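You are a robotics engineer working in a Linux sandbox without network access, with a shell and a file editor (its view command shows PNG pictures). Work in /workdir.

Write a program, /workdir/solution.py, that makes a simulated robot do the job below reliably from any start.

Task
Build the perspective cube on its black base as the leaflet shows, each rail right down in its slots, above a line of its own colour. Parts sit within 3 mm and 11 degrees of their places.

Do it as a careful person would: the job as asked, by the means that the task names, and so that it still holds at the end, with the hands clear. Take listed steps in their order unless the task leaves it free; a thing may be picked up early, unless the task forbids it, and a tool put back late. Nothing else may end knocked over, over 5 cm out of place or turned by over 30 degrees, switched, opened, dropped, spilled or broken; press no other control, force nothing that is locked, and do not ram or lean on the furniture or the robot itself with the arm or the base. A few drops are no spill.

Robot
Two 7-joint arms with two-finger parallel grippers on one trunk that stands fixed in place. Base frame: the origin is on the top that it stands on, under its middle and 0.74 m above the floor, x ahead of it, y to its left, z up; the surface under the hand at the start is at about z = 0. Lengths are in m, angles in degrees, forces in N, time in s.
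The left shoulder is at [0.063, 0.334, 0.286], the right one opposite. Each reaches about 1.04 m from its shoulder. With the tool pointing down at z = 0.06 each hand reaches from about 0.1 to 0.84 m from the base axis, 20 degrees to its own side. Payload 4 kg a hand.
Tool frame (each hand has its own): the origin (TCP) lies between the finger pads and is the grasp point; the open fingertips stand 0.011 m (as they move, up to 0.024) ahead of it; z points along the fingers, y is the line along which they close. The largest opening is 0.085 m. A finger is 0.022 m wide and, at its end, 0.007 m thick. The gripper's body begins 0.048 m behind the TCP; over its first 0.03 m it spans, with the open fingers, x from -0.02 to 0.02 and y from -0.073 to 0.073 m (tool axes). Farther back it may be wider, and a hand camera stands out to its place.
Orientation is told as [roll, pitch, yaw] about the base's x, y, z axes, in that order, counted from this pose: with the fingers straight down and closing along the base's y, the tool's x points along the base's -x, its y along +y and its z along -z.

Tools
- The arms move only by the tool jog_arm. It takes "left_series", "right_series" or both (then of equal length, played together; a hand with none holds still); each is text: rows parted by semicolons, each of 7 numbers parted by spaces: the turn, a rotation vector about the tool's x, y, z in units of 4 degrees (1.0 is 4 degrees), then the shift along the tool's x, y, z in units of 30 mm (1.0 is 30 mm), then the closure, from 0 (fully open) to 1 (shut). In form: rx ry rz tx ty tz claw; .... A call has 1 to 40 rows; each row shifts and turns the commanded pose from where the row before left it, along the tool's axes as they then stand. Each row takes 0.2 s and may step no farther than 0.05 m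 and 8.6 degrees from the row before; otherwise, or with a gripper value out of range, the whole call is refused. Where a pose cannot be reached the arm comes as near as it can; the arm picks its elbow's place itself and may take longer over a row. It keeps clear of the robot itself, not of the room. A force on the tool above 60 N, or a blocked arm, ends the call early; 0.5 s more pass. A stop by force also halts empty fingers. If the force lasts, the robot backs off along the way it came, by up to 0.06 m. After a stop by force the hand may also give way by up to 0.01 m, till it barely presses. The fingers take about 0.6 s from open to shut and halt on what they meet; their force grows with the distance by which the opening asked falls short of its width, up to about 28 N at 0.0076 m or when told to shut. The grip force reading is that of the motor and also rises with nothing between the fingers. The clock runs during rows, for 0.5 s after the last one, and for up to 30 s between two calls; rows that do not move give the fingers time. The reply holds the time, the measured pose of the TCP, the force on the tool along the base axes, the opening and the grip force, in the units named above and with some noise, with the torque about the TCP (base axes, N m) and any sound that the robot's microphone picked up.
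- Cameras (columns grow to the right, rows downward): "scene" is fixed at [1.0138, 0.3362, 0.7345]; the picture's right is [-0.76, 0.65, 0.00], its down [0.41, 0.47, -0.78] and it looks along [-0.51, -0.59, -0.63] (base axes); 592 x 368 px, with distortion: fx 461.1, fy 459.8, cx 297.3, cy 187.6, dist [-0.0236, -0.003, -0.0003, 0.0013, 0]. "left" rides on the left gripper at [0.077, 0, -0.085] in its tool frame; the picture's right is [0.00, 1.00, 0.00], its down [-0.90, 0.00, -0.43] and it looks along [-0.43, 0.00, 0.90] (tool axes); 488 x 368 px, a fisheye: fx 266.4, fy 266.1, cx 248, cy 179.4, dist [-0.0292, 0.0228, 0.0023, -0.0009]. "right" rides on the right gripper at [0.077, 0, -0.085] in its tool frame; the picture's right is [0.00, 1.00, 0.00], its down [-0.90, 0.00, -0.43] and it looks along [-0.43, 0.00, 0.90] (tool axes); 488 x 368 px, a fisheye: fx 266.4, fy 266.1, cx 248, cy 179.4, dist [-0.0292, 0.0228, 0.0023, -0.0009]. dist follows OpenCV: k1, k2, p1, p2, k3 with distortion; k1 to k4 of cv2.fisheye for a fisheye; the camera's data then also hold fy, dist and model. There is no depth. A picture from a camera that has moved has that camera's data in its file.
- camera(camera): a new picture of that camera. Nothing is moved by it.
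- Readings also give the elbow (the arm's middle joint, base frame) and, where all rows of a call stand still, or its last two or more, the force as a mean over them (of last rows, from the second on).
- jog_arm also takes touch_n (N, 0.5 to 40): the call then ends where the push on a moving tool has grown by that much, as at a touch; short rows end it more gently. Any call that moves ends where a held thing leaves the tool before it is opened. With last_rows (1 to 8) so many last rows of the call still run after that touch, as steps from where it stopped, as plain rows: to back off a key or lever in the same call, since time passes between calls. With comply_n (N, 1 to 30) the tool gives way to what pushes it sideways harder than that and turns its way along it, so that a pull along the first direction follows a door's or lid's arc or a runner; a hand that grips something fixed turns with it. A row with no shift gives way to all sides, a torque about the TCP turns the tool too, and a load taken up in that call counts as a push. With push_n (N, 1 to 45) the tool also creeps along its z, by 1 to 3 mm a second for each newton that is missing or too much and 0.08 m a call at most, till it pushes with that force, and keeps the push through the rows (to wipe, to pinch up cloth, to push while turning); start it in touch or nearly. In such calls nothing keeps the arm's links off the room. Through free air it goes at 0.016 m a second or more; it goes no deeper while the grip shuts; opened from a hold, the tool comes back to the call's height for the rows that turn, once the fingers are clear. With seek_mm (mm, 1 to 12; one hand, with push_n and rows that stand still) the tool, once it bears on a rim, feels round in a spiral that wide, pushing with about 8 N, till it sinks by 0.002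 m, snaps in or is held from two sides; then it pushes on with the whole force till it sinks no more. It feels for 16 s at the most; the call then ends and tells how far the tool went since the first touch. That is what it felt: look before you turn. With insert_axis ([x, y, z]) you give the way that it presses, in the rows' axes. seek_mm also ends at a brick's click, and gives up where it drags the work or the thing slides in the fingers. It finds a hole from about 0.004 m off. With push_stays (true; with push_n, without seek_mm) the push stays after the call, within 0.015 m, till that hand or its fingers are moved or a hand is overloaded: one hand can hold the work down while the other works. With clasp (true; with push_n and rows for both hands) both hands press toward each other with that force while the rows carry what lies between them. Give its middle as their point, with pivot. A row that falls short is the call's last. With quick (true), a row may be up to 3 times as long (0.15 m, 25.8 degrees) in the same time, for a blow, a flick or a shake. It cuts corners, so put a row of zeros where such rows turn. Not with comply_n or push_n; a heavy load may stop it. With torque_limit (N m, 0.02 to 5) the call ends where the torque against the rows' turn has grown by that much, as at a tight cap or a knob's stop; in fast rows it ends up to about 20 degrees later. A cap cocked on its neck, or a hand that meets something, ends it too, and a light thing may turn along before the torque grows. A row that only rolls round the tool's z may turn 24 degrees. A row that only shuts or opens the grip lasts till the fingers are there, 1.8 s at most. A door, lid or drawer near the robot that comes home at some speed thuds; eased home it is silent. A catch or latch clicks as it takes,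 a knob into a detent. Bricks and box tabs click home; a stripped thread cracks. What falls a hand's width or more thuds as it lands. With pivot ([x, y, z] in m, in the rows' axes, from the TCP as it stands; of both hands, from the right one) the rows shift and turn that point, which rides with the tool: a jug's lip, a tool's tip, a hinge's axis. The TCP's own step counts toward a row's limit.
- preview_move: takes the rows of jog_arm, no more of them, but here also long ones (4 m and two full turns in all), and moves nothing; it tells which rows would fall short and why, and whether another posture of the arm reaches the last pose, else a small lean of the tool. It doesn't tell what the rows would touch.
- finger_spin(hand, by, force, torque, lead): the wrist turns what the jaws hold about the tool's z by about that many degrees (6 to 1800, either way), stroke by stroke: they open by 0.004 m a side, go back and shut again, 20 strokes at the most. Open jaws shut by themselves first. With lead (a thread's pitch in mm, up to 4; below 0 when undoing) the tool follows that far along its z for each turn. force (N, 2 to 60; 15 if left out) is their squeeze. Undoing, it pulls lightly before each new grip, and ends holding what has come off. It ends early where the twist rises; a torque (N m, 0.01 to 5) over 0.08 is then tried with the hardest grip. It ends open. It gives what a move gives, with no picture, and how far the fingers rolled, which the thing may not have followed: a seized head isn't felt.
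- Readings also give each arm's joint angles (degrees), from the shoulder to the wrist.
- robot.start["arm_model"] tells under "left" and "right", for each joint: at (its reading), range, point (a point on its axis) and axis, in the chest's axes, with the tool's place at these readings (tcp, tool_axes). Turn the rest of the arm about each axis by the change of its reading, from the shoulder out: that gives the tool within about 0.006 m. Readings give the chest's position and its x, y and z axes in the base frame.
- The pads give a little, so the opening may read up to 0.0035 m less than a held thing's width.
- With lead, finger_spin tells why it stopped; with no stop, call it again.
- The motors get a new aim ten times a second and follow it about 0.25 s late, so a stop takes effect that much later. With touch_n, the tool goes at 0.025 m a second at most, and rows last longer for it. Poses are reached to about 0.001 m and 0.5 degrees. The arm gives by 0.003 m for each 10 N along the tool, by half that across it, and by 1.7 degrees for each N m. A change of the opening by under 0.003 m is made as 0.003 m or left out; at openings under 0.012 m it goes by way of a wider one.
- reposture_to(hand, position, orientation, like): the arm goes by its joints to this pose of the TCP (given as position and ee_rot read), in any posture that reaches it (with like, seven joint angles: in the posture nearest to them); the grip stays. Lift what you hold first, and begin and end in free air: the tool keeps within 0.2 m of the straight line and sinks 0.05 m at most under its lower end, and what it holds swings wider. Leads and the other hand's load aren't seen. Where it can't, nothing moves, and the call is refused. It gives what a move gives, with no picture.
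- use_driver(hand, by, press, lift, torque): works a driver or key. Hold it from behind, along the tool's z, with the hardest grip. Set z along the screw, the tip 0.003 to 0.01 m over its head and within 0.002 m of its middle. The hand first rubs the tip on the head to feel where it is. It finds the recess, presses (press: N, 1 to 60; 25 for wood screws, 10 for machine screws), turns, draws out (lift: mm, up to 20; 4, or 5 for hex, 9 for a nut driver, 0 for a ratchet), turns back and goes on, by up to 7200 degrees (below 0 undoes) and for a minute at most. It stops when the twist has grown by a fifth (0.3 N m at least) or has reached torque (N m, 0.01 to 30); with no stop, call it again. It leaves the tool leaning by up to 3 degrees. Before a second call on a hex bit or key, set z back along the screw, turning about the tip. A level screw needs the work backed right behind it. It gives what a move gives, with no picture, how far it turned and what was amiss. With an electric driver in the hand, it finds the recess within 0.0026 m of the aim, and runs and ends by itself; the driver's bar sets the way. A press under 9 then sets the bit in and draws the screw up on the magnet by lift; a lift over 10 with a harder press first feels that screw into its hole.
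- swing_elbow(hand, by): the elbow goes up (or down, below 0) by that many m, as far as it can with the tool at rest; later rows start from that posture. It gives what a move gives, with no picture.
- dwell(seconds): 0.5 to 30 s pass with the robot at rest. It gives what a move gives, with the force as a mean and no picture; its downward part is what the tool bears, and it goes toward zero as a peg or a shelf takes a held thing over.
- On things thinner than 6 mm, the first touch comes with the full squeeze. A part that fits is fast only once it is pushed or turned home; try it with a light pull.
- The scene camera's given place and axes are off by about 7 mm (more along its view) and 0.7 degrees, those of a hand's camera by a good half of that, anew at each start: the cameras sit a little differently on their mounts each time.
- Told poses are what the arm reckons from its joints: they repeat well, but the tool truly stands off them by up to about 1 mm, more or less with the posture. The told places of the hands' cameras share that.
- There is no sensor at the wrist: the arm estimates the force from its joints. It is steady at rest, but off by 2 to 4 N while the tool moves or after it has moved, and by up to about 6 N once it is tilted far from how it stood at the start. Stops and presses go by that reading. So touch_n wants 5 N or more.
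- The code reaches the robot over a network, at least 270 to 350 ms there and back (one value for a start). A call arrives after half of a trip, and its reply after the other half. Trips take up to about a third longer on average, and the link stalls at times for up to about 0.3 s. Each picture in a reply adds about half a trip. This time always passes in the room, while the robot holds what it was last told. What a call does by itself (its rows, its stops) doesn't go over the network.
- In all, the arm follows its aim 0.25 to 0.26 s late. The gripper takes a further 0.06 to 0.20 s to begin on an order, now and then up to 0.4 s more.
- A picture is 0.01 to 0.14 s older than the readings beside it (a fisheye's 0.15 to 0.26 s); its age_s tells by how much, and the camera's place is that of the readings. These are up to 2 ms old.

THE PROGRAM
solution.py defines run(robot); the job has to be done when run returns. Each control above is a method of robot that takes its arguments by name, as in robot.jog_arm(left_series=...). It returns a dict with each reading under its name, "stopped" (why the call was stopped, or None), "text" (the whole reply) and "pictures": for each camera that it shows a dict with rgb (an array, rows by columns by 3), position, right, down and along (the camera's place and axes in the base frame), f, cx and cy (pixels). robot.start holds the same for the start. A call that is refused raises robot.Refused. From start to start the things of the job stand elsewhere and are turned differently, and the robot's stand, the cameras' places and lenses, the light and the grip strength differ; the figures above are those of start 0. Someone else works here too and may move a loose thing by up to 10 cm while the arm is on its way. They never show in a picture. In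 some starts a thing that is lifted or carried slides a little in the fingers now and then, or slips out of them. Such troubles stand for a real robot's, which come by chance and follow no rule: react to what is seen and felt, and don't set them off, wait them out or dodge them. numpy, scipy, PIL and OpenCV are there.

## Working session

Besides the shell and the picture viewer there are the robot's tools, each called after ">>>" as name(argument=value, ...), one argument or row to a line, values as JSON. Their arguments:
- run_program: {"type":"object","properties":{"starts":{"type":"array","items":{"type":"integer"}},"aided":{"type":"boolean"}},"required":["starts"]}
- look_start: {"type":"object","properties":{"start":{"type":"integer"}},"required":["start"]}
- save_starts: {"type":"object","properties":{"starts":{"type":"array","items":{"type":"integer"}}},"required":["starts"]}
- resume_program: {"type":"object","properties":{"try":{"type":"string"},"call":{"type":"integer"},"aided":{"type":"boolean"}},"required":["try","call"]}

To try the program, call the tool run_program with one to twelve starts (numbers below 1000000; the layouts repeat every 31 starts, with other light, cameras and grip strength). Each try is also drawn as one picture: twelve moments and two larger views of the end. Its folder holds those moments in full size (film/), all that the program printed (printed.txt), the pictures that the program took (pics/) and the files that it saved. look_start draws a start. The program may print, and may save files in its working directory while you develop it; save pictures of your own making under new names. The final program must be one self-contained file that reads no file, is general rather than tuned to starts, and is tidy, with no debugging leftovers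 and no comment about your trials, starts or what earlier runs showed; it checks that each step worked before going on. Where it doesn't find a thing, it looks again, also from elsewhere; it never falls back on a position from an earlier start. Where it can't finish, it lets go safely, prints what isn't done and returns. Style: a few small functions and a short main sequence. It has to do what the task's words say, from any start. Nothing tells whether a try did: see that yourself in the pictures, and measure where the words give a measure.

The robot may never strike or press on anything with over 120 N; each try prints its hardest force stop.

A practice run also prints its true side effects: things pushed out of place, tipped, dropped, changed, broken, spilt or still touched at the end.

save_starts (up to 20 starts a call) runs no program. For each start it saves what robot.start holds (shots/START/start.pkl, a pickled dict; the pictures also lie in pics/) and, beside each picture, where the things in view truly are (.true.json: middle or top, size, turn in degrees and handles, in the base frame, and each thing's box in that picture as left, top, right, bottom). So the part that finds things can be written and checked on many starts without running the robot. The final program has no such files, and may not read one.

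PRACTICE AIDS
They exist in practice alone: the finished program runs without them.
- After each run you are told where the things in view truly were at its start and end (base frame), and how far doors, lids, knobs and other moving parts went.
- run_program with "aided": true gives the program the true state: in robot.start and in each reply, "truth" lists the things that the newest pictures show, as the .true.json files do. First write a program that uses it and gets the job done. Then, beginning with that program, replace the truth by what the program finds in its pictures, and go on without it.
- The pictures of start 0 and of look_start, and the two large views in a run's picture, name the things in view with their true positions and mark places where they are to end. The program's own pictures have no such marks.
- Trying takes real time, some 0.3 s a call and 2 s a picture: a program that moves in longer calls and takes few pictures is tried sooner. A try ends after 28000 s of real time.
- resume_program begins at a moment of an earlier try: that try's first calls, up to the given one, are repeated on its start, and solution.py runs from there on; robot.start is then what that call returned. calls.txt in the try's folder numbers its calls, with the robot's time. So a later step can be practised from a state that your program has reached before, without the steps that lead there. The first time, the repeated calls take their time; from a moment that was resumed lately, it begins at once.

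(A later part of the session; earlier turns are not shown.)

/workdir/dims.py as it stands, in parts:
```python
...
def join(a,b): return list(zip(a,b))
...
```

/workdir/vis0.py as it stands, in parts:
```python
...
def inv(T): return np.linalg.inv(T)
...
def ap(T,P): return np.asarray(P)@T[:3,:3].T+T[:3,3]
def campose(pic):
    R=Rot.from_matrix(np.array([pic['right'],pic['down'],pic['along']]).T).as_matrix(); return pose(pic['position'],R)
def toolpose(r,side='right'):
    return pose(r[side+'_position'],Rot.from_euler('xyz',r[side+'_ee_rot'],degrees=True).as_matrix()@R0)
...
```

View /workdir/v/block.png

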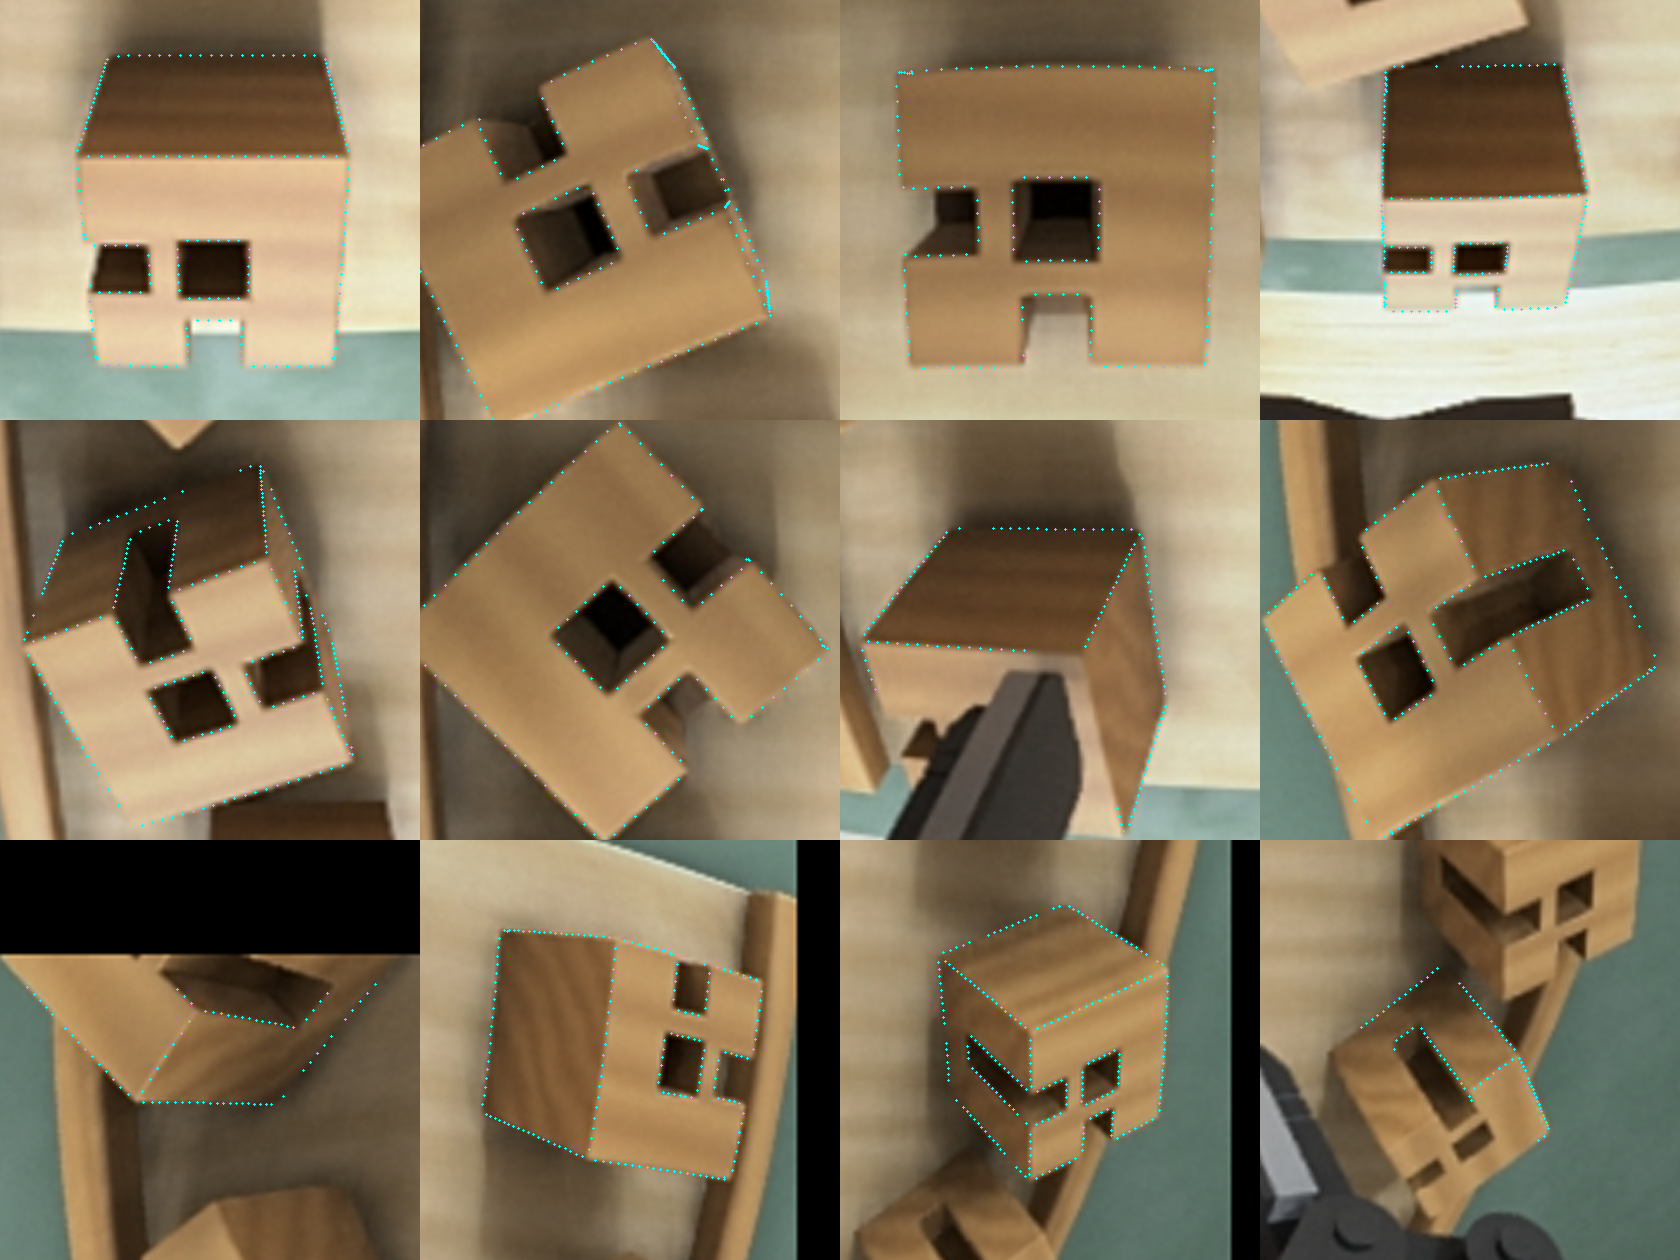

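View /workdir/v/post.png

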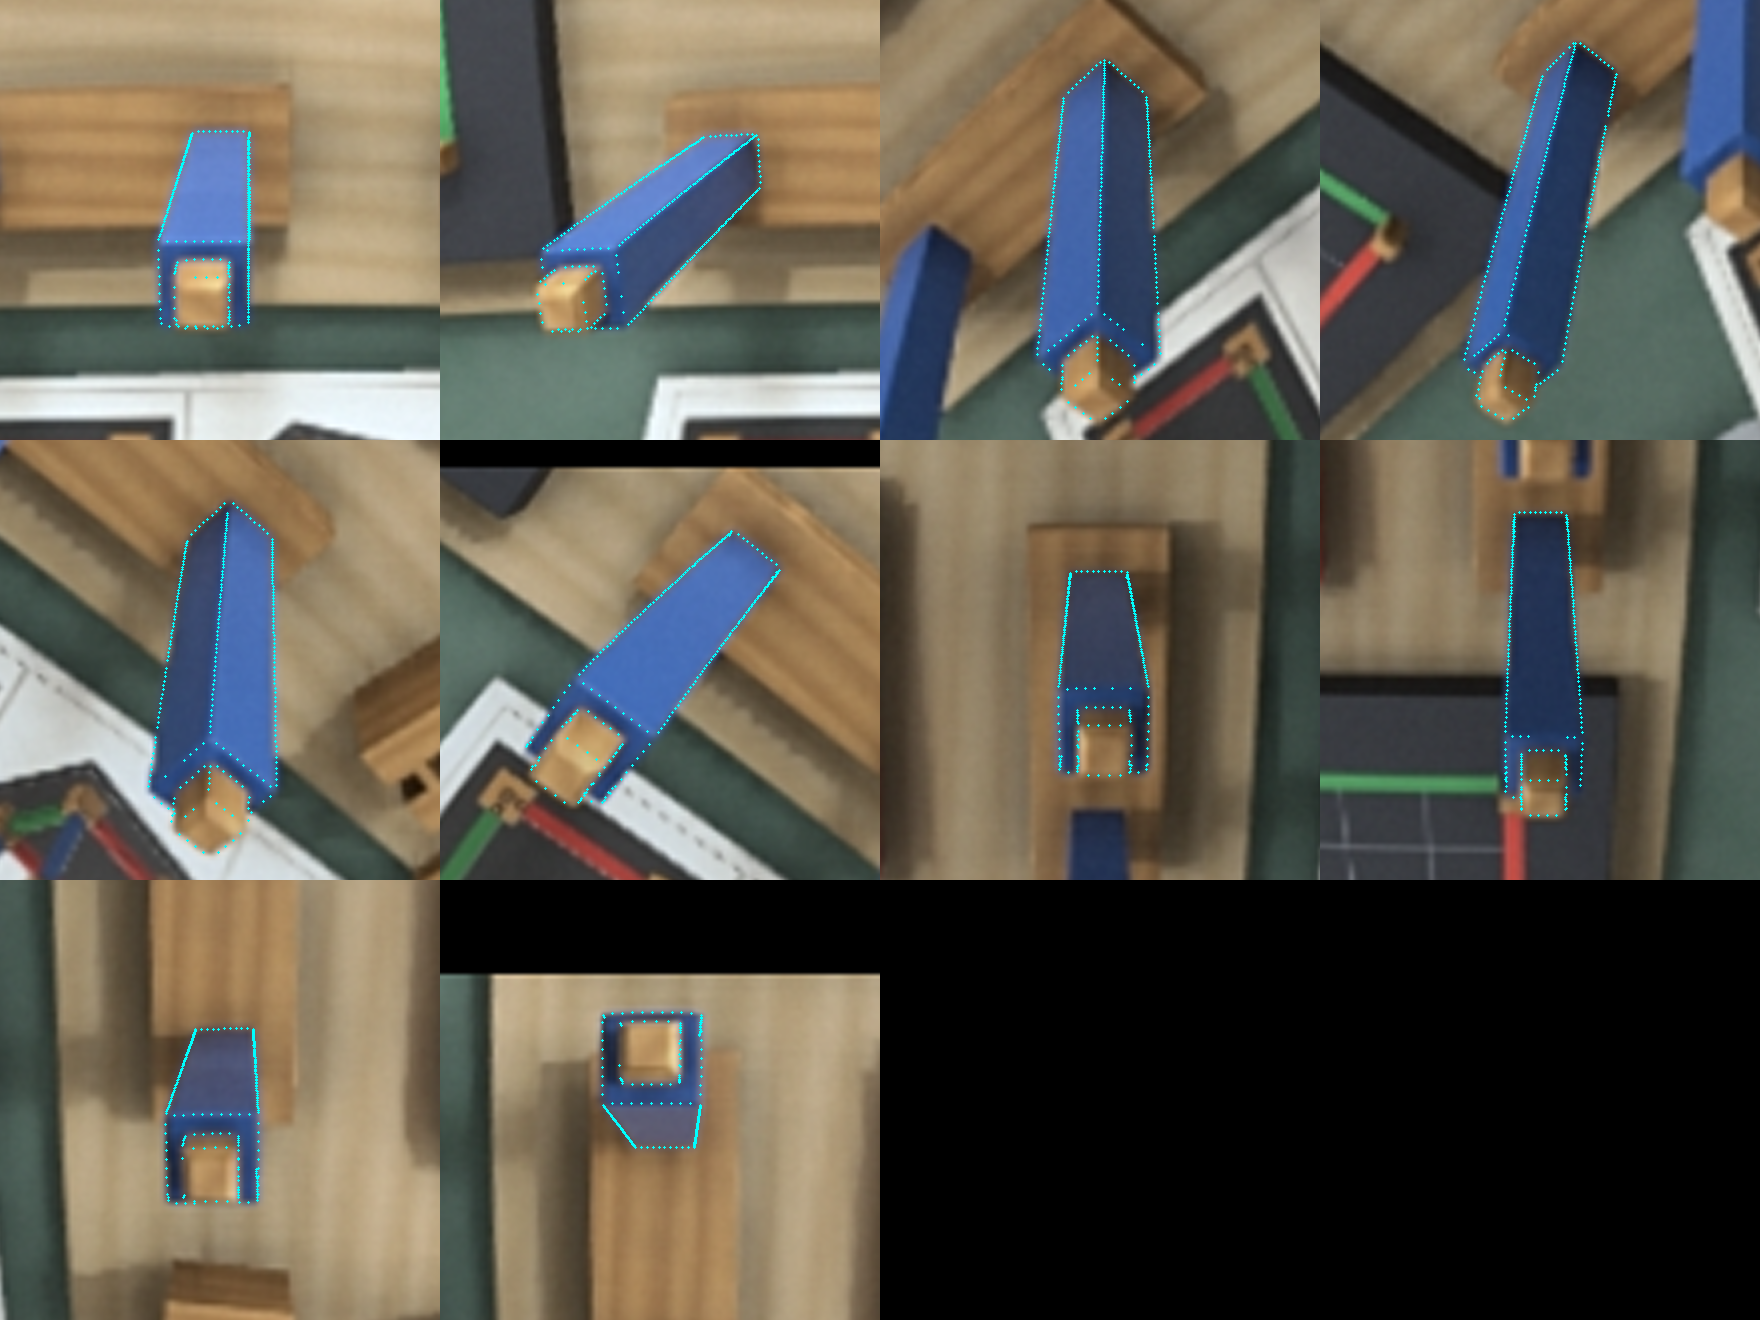

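```bash
cd /workdir; cat > t2.py <<'EOF'
from vis0 import *
l4=pickle.load(open('runs/004_start0/log.pkl','rb'))[1:]
print(set(t['name'] for n,r in l4 for t in (r['truth'] if isinstance(r['truth'],list) else r['truth']['things'])))
print(str(l4[17][1]['truth'])[:700])
M0,M,B,S,w=pickle.load(open('cal0.pkl','rb'))
g=lambda name:[r['pictures']['right'] for n,r in l4 if n==name]
def ray(pic,u,v):
    x=np.array([(u-pic['cx'])/pic['f'],(v-pic['cy'])/pic['fy']]); t=np.linalg.norm(x); t0=t
    for _ in range(8): t=t0/(1+pic['dist'][0]*t*t+pic['dist'][1]*t**4)
    C=campose(pic)@inv(M0)@M; return C[:3,3],C[:3,:3]@np.r_[np.sin(t)*x/t0,np.cos(t)]
def tri(rs):
    A=sum(np.eye(3)-np.outer(d,d) for o,d in rs); return np.linalg.solve(A,sum((np.eye(3)-np.outer(d,d))@o for o,d in rs))
P=g('post'); Sv=g('survey')
print('leaflet bottom, inner',tri([ray(P[0],159,166),ray(P[1],230,160),ray(P[2],130,53),ray(P[3],307,189),ray(P[4],204,9)]))
print('leaflet bottom, outer',tri([ray(P[0],421,165),ray(P[2],324,194),ray(P[4],204,272)]))
print('leaflet top, inner',tri([ray(P[1],303,324),ray(P[2],6,272)]))
print('rim end rear',tri([ray(P[0],354,150),ray(P[4],213,205),ray(Sv[0],308,258)]))
print('rack corner',tri([ray(P[0],258,93),ray(P[1],243,54),ray(P[3],236,96)]))
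# scene: back-project table plane
out=[]
for i in (0,13,14,27,3,1):
    p=pickle.load(open(f'shots/{i}/start.pkl','rb'))['pictures']['scene']
    gx=np.arange(-.25,.7,.002); gy=np.arange(-1.05,.6,.002); Y,X=np.meshgrid(gy,gx); Q=ap(inv(campose(p)),np.stack([X,Y,0*X],-1))
    x=Q[...,0]/Q[...,2]; y=Q[...,1]/Q[...,2]; r=x*x+y*y; k=1+p['dist'][0]*r+p['dist'][1]*r*r
    im=cv2.remap(p['rgb'],(p['cx']+p['f']*x*k).astype(np.float32),(p['cy']+p['fy']*y*k).astype(np.float32),1)[...,::-1].copy()
    for v in np.arange(-.2,.7,.1): cv2.line(im,(0,int((v+.25)*500)),(824,int((v+.25)*500)),(0,0,255) if abs(v)<1e-6 else (255,0,0),1)
    for v in np.arange(-1,.6,.1): cv2.line(im,(int((v+1.05)*500),0),(int((v+1.05)*500),474),(0,0,255) if abs(v)<1e-6 else (255,0,0),1)
    out.append(im)
cv2.imwrite('v/a.png',np.vstack([np.hstack(out[k:k+2]) for k in (0,2,4)]))
EOF
python3 t2.py
```

```text
{'red rail', 'green rail', 'corner block'}
[{'name': 'corner block', 'centre': [0.535, -0.632, 0.029], 'size': [0.04, 0.04, 0.04], 'yaw': -90.0, 'tilt': 0, 'foot_top_z': [0.009, 0.049]}, {'name': 'corner block', 'centre': [0.461, -0.653, 0.029], 'size': [0.04, 0.04, 0.04], 'yaw': 112.0, 'tilt': 0, 'foot_top_z': [0.009, 0.049]}, {'name': 'corner block', 'centre': [0.391, -0.653, 0.029], 'size': [0.04, 0.04, 0.04], 'yaw': 42.0, 'tilt': 0, 'foot_top_z': [0.009, 0.049]}, {'name': 'corner block', 'centre': [0.295, -0.632, 0.029], 'size': [0.04, 0.04, 0.04], 'yaw': 174.0, 'tilt': 0, 'foot_top_z': [0.009, 0.049]}, {'name': 'corner block', 'centre': [0.535, 0.098, 0.029], 'size': [0.04, 0.04, 0.04], 'yaw': -2.0, 'tilt': 0, 'foot_top_z': [0.0
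leaflet bottom, inner [ 0.22746294 -0.42579962  0.0291865 ]
leaflet bottom, outer [ 0.2110793  -0.85095892 -0.0096396 ]
leaflet top, inner [ 0.06661908 -0.41959554  0.25337698]
rim end rear [ 0.24592794 -0.69137091  0.02641946]
rack corner [ 0.31597208 -0.55886177  0.01598113]
```

View /workdir/v/a.png

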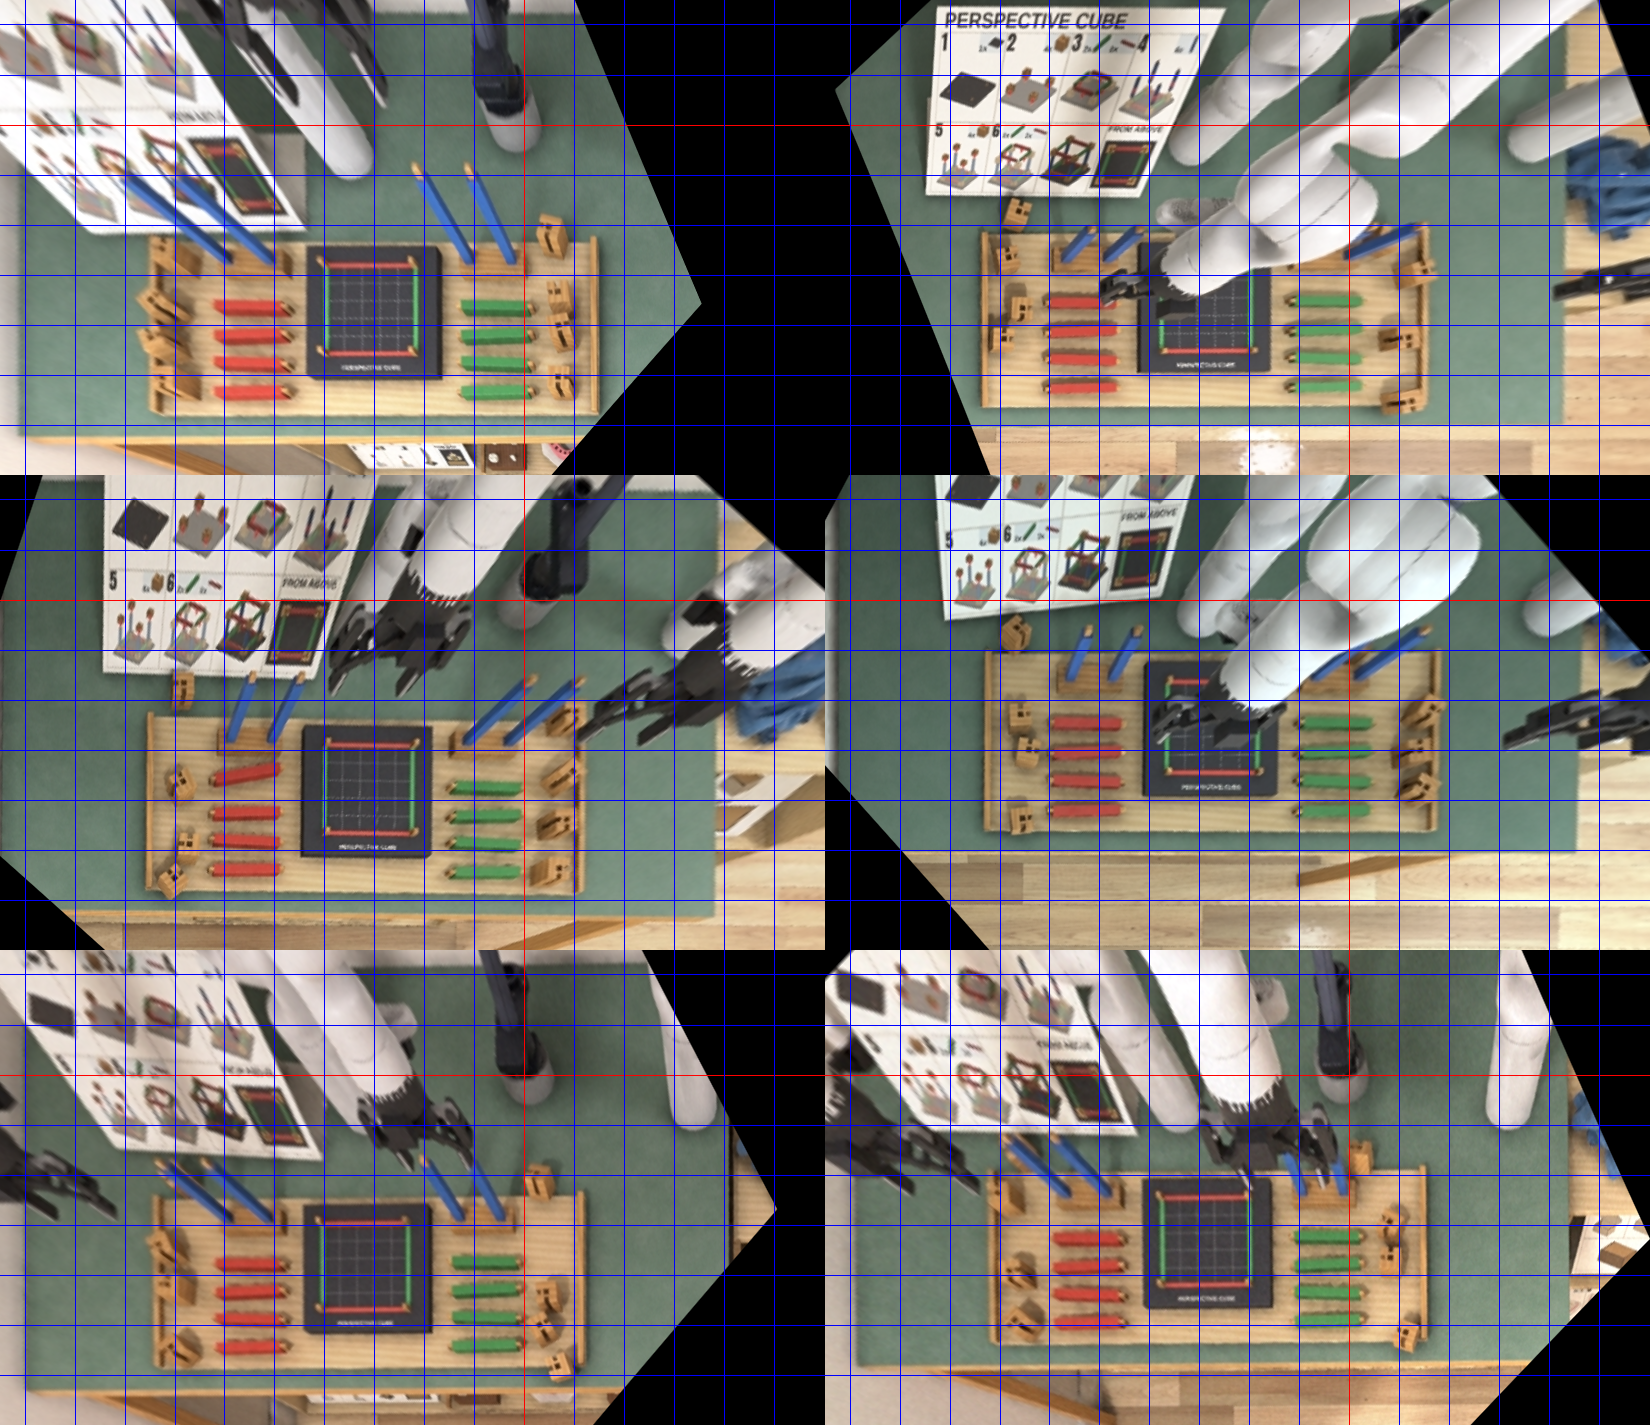

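```bash
cd /workdir; python3 - <<'EOF'
from vis0 import *
A=np.array([inv(toolpose(s))@campose(s['pictures']['right']) for s in (pickle.load(open(f'shots/{i}/start.pkl','rb')) for i in range(31))])
print(A.mean(0).round(5)); print(A.std(0).round(5))
print(set((s['pictures']['right']['f'],s['pictures']['right']['fy'],s['pictures']['right']['cx'],s['pictures']['right']['cy'],tuple(np.array(s['pictures']['right']['dist']).tolist())) for s in (pickle.load(open(f'shots/{i}/start.pkl','rb')) for i in range(31))))
EOF
mkdir -p src; cat > src/10_geom.py <<'EOF'
"""Builds the perspective cube with the right arm, guided by that arm's hand camera.

Poses are 4 x 4 matrices in the base frame; lengths are in m and angles in degrees.
"""
from dataclasses import dataclass, field
from itertools import product

import cv2
import numpy as np
from scipy import ndimage
from scipy.spatial.transform import Rotation

MM = 0.001
inv = np.linalg.inv
norm = np.linalg.norm


class Setback(Exception):
    """A step did not work; the caller may look again and retry."""


# ---------------------------------------------------------------- poses

def shift(x=0.0, y=0.0, z=0.0):
    pose = np.eye(4)
    pose[:3, 3] = x, y, z
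    return pose


def turn(x=0.0, y=0.0, z=0.0):
    """The turn by a rotation vector."""
    pose = np.eye(4)
    pose[:3, :3] = cv2.Rodrigues(np.radians([x, y, z]))[0]
    return pose


def twist(six):
    return shift(*six[:3]) @ turn(*six[3:])


def rotvec(pose):
    return Rotation.from_matrix(pose[:3, :3]).as_rotvec(degrees=True)


def apply(pose, points):
    return np.asarray(points) @ pose[:3, :3].T + pose[:3, 3]


def gap(a, b):
    """Distance and angle between two poses."""
    return norm(a[:3, 3] - b[:3, 3]), norm(rotvec(inv(a) @ b))


def heading(pose):
    """The yaw of a pose, told by its y axis."""
    return np.degrees(np.arctan2(-pose[0, 1], pose[1, 1]))


def lean(axis):
    """The angle between a unit vector and the vertical."""
    return np.degrees(np.arccos(np.clip(axis[2], -1, 1)))


DOWN = turn(y=180)
EOF
cat > src/20_hand.py <<'EOF'


# ---------------------------------------------------------------- the arm

class Hand:
    """One arm. It moves in arcs about its shoulder, so the wrist never winds up."""

    OPEN = 0.0853

    def __init__(self, robot, side):
        self.robot, self.side, self.opening = robot, side, self.OPEN
        joints = np.array(robot.start["arm_model"][side]["point"]) + robot.start["chest position"]
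        self.shoulder = joints[1]
        self.read(robot.start)

    def read(self, reply):
        self.pose = shift(*reply[self.side + "_position"])
        self.pose[:3, :3] = Rotation.from_euler("xyz", reply[self.side + "_ee_rot"], degrees=True).as_matrix()
        self.pose = self.pose @ DOWN
        self.width = reply[self.side + "_width"]
        self.force = np.array(reply[self.side + "_contact_force"])
        self.elbow = np.array(reply[self.side + "_elbow"])
        self.stopped = reply["stopped"]

    def to_polar(self, pose):
        """Bearing and distance from the shoulder, height, wrist turn (0 to 360) and tilt."""
        x, y = pose[:2, 3] - self.shoulder[:2]
        bearing, yaw = np.degrees(np.arctan2(y, x)), heading(pose)
        return np.r_[bearing, np.hypot(x, y), pose[2, 3], (yaw - bearing) % 360, rotvec(turn(z=-yaw) @ pose @ DOWN)]

    def from_polar(self, bearing, distance, height, wrist=180.0, *tilt):
        return (shift(*self.shoulder[:2], height) @ turn(z=bearing) @ shift(distance)
                @ turn(z=wrist) @ turn(*tilt) @ DOWN)

    def path(self, start, end, pace=1.0):
        """Poses from start to end, one for each row; they slow down toward the end."""
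        a, b = self.to_polar(start), self.to_polar(end)
        b[3] += 360 * round((a[3] - b[3]) / 360) * (gap(start, end)[1] < 20)
        coarse = [self.from_polar(*(a + s * (b - a))) for s in np.linspace(0, 1, 9)]
        rows = 8 * max(max(d / (0.047 * pace), t / (8.2 * pace)) for d, t in map(gap, coarse, coarse[1:]))
        left = [r for r in np.r_[0, 0.12, 0.5 + np.arange(rows)] if r < rows - 0.05 or r == 0]
        return [self.from_polar(*(b + r / max(rows, 1e-6) * (a - b))) for r in left[::-1]]

    def rows(self, poses):
        steps = [inv(a) @ b for a, b in zip([self.pose] + poses, poses)]
        claw = 1 - self.opening / self.OPEN
        return [" ".join("%.5f" % v for v in (*rotvec(s) / 4, *s[:3, 3] / 0.03, claw)) for s in steps]

    def play(self, poses, **options):
        rows = self.rows(poses)
        for first in range(0, len(rows), 40):
            self.read(self.robot.jog_arm(**{self.side + "_series": ";".join(rows[first:first + 40])}, **options))
            if self.stopped:
                break

    def move(self, *goals, pace=1.0):
        """Moves through free air and checks that it got there."""
        self.play([p for a, b in zip((self.pose,) + goals, goals) for p in self.path(a, b, pace)])
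        distance, angle = gap(self.pose, goals[-1])
        if self.stopped or distance > 6 * MM or angle > 3:
            raise Setback("the arm did not get there: %s" % self.stopped)

    def set_opening(self, opening):
        self.opening = opening
        self.play([self.pose] * 2)
EOF
cat src/10_geom.py src/20_hand.py > solution.py; cat >> solution.py <<'EOF'
import pickle
def run(robot):
    h=Hand(robot,'right'); l=Hand(robot,'left'); log=[]
    def snap(n):
        r=robot.camera(camera='right'); log.append((n,r['pictures']['right'],h.pose.copy(),r.get('truth')))
    def mv(*g):
        h.move(*g); print(np.round((h.pose[:3,3]-g[-1][:3,3])*1e3,1),np.round(gap(h.pose,g[-1])[1],2),h.elbow,np.round(h.to_polar(h.pose)[:4],2))
    l.move(shift(z=0.4-l.pose[2,3])@l.pose,l.from_polar(15,0.36,0.4,60))
    mv(shift(z=0.32-h.pose[2,3])@h.pose)
    for b in (-64,-32,0,32,64):
        mv(h.from_polar(b,0.34,0.32,180)); snap('survey')
    for b in (58,32,6,-20,-44):
        mv(h.from_polar(b,0.53,0.32,180,0,10,0)); snap('survey')
    rails=[t['centre'] for t in robot.start['truth'] if t['name']=='green rail']
    C=np.array([max(r[0] for r in rails)-0.155,rails[0][1]-0.235,0.026])
    for yaw,pitch,z in [(60,0,.2),(130,-18,.14),(180,0,.1),(230,-18,.14),(300,0,.2)]:
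        T=shift(C[0],C[1],z)@turn(z=yaw)@turn(y=pitch)@DOWN@shift(-0.025)
        if yaw==60: mv(shift(z=0.32-z)@T,T)
        else: mv(T)
        snap('cal')
    pickle.dump((log,robot.start),open('log.pkl','wb'))
EOF
```

```text
[[-2.1000e-04 -9.0252e-01 -4.3065e-01  7.6390e-02]
 [ 1.0000e+00 -3.3000e-04  1.9000e-04  9.0000e-05]
 [-3.1000e-04 -4.3065e-01  9.0252e-01 -8.4940e-02]
 [ 0.0000e+00  0.0000e+00  0.0000e+00  1.0000e+00]]
[[0.00109 0.00041 0.00086 0.00017]
 [0.      0.00096 0.0011  0.00015]
 [0.00098 0.00086 0.00041 0.00017]
 [0.      0.      0.      0.     ]]
{(266.4, 266.1, 248.0, 179.4, (-0.0292, 0.0228, 0.0023, -0.0009))}
```

>>> run_program(
  starts=[1],
  aided=true,
)

```text
start 1: the program ran to its end; ended at 54 s after 32 calls; force stops 0; side effects: none; picture: runs/005_start1/film.png
truly, at the start (base frame, m): corner block middle [0.5, -0.623, 0.029], turned -43.0 degrees; corner block middle [0.405, -0.632, 0.029], turned 5.0 degrees; corner block middle [0.256, -0.653, 0.029], turned -176.0 degrees; corner block middle [0.161, -0.63, 0.02], turned -62.0 degrees; corner block middle [0.53, 0.122, 0.029], turned -109.0 degrees; corner block middle [0.387, 0.094, 0.029], turned 176.0 degrees; corner block middle [0.318, 0.094, 0.029], turned -118.0 degrees; corner block middle [0.181, 0.036, 0.027], turned 171.0 degrees; red rail middle [0.495, -0.502, 0.018], turned -89.0 degrees; red rail middle [0.44, -0.502, 0.018], turned -92.0 degrees; red rail middle [0.385, -0.502, 0.018], turned -88.0 degrees; red rail middle [0.33, -0.502, 0.018], turned -91.0 degrees; green rail middle [0.495, -0.032, 0.018], turned -89.0 degrees; green rail middle [0.44, -0.032, 0.018], turned -92.0 degrees; green rail middle [0.385, -0.032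, 0.018], turned -88.0 degrees; green rail middle [0.33, -0.032, 0.018], turned -91.0 degrees
truly, at the end (base frame, m): corner block middle [0.5, -0.623, 0.029], turned -43.0 degrees; corner block middle [0.405, -0.632, 0.029], turned 5.0 degrees; corner block middle [0.256, -0.653, 0.029], turned -176.0 degrees; corner block middle [0.161, -0.63, 0.02], turned -62.0 degrees; corner block middle [0.53, 0.122, 0.029], turned -109.0 degrees; corner block middle [0.387, 0.094, 0.029], turned 176.0 degrees; corner block middle [0.318, 0.094, 0.029], turned -118.0 degrees; corner block middle [0.181, 0.036, 0.027], turned 171.0 degrees; red rail middle [0.495, -0.502, 0.018], turned -89.0 degrees; red rail middle [0.44, -0.502, 0.018], turned -92.0 degrees; red rail middle [0.385, -0.502, 0.018], turned -88.0 degrees; red rail middle [0.33, -0.502, 0.018], turned -91.0 degrees; green rail middle [0.495, -0.032, 0.018], turned -89.0 degrees; green rail middle [0.44, -0.032, 0.018], turned -92.0 degrees; green rail middle [0.385, -0.032, 0.018], turned -88.0 degrees; green rail middle [0.33, -0.032, 0.018], turned -91.0 degrees
[ 0.1 -0.2 -0.3] 0.0 [ 0.1699 -0.335   0.6919] [-25.49   0.4    0.32  25.49]
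[-0.4 -0.5 -0.5] 0.1 [ 0.0909 -0.3599  0.704 ] [-64.11   0.34   0.32 180.11]
[0.8 1.1 0.5] 0.25 [ 0.095  -0.3469  0.705 ] [-31.78   0.34   0.32 179.68]
[-1.   0.  -1.5] 0.51 [ 0.094  -0.335   0.7051] [  0.     0.34   0.32 180.  ]
[-0.2 -0.9  0.4] 0.2 [ 0.0931 -0.3249  0.705 ] [ 31.9    0.34   0.32 180.1 ]
[-0.7  0.   0.5] 0.22 [ 0.094  -0.3141  0.705 ] [ 64.11   0.34   0.32 179.89]
[ 0.5  0.5 -0.5] 0.28 [ 0.197 -0.219  0.668] [ 57.98   0.53   0.32 180.22]
[-0.5 -0.8  0.5] 0.18 [ 0.2198 -0.2779  0.6719] [ 31.96   0.53   0.32 180.16]
[-0.7 -0.3  0.7] 0.5 [ 0.2239 -0.335   0.673 ] [  5.98   0.53   0.32 179.62]
[ 0.6 -0.   0.6] 0.22 [ 0.2172 -0.391   0.6711] [-19.98   0.53   0.32 180.08]
[ 0.2 -0.   0.9] 0.23 [ 0.1911 -0.437   0.671 ] [-43.98   0.53   0.32 180.05]
[0.5 0.3 0.6] 0.35 [ 0.1139 -0.317   0.7031] [17.15  0.31  0.2  43.05]
[-0.3 -0.1 -0.1] 0.26 [ 0.192  -0.3761  0.6829] [ 18.12   0.28   0.15 111.75]
[-0.1 -0.2 -0.1] 0.1 [ 0.19   -0.3521  0.685 ] [1.4980e+01 2.6000e-01 1.0000e-01 1.6492e+02]
[-0.2 -0.2  0.1] 0.23 [ 0.232  -0.366   0.6681] [1.0700e+01 2.7000e-01 1.5000e-01 2.1936e+02]
[0.2 0.2 0.2] 0.51 [ 0.133  -0.4281  0.6891] [9.100e+00 3.000e-01 2.000e-01 2.906e+02]
```

```bash
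cd /workdir; sed -i 's/^        h.move(\*g); print.*/        h.move(*g)/' solution.py
```

```text
(no output)
```

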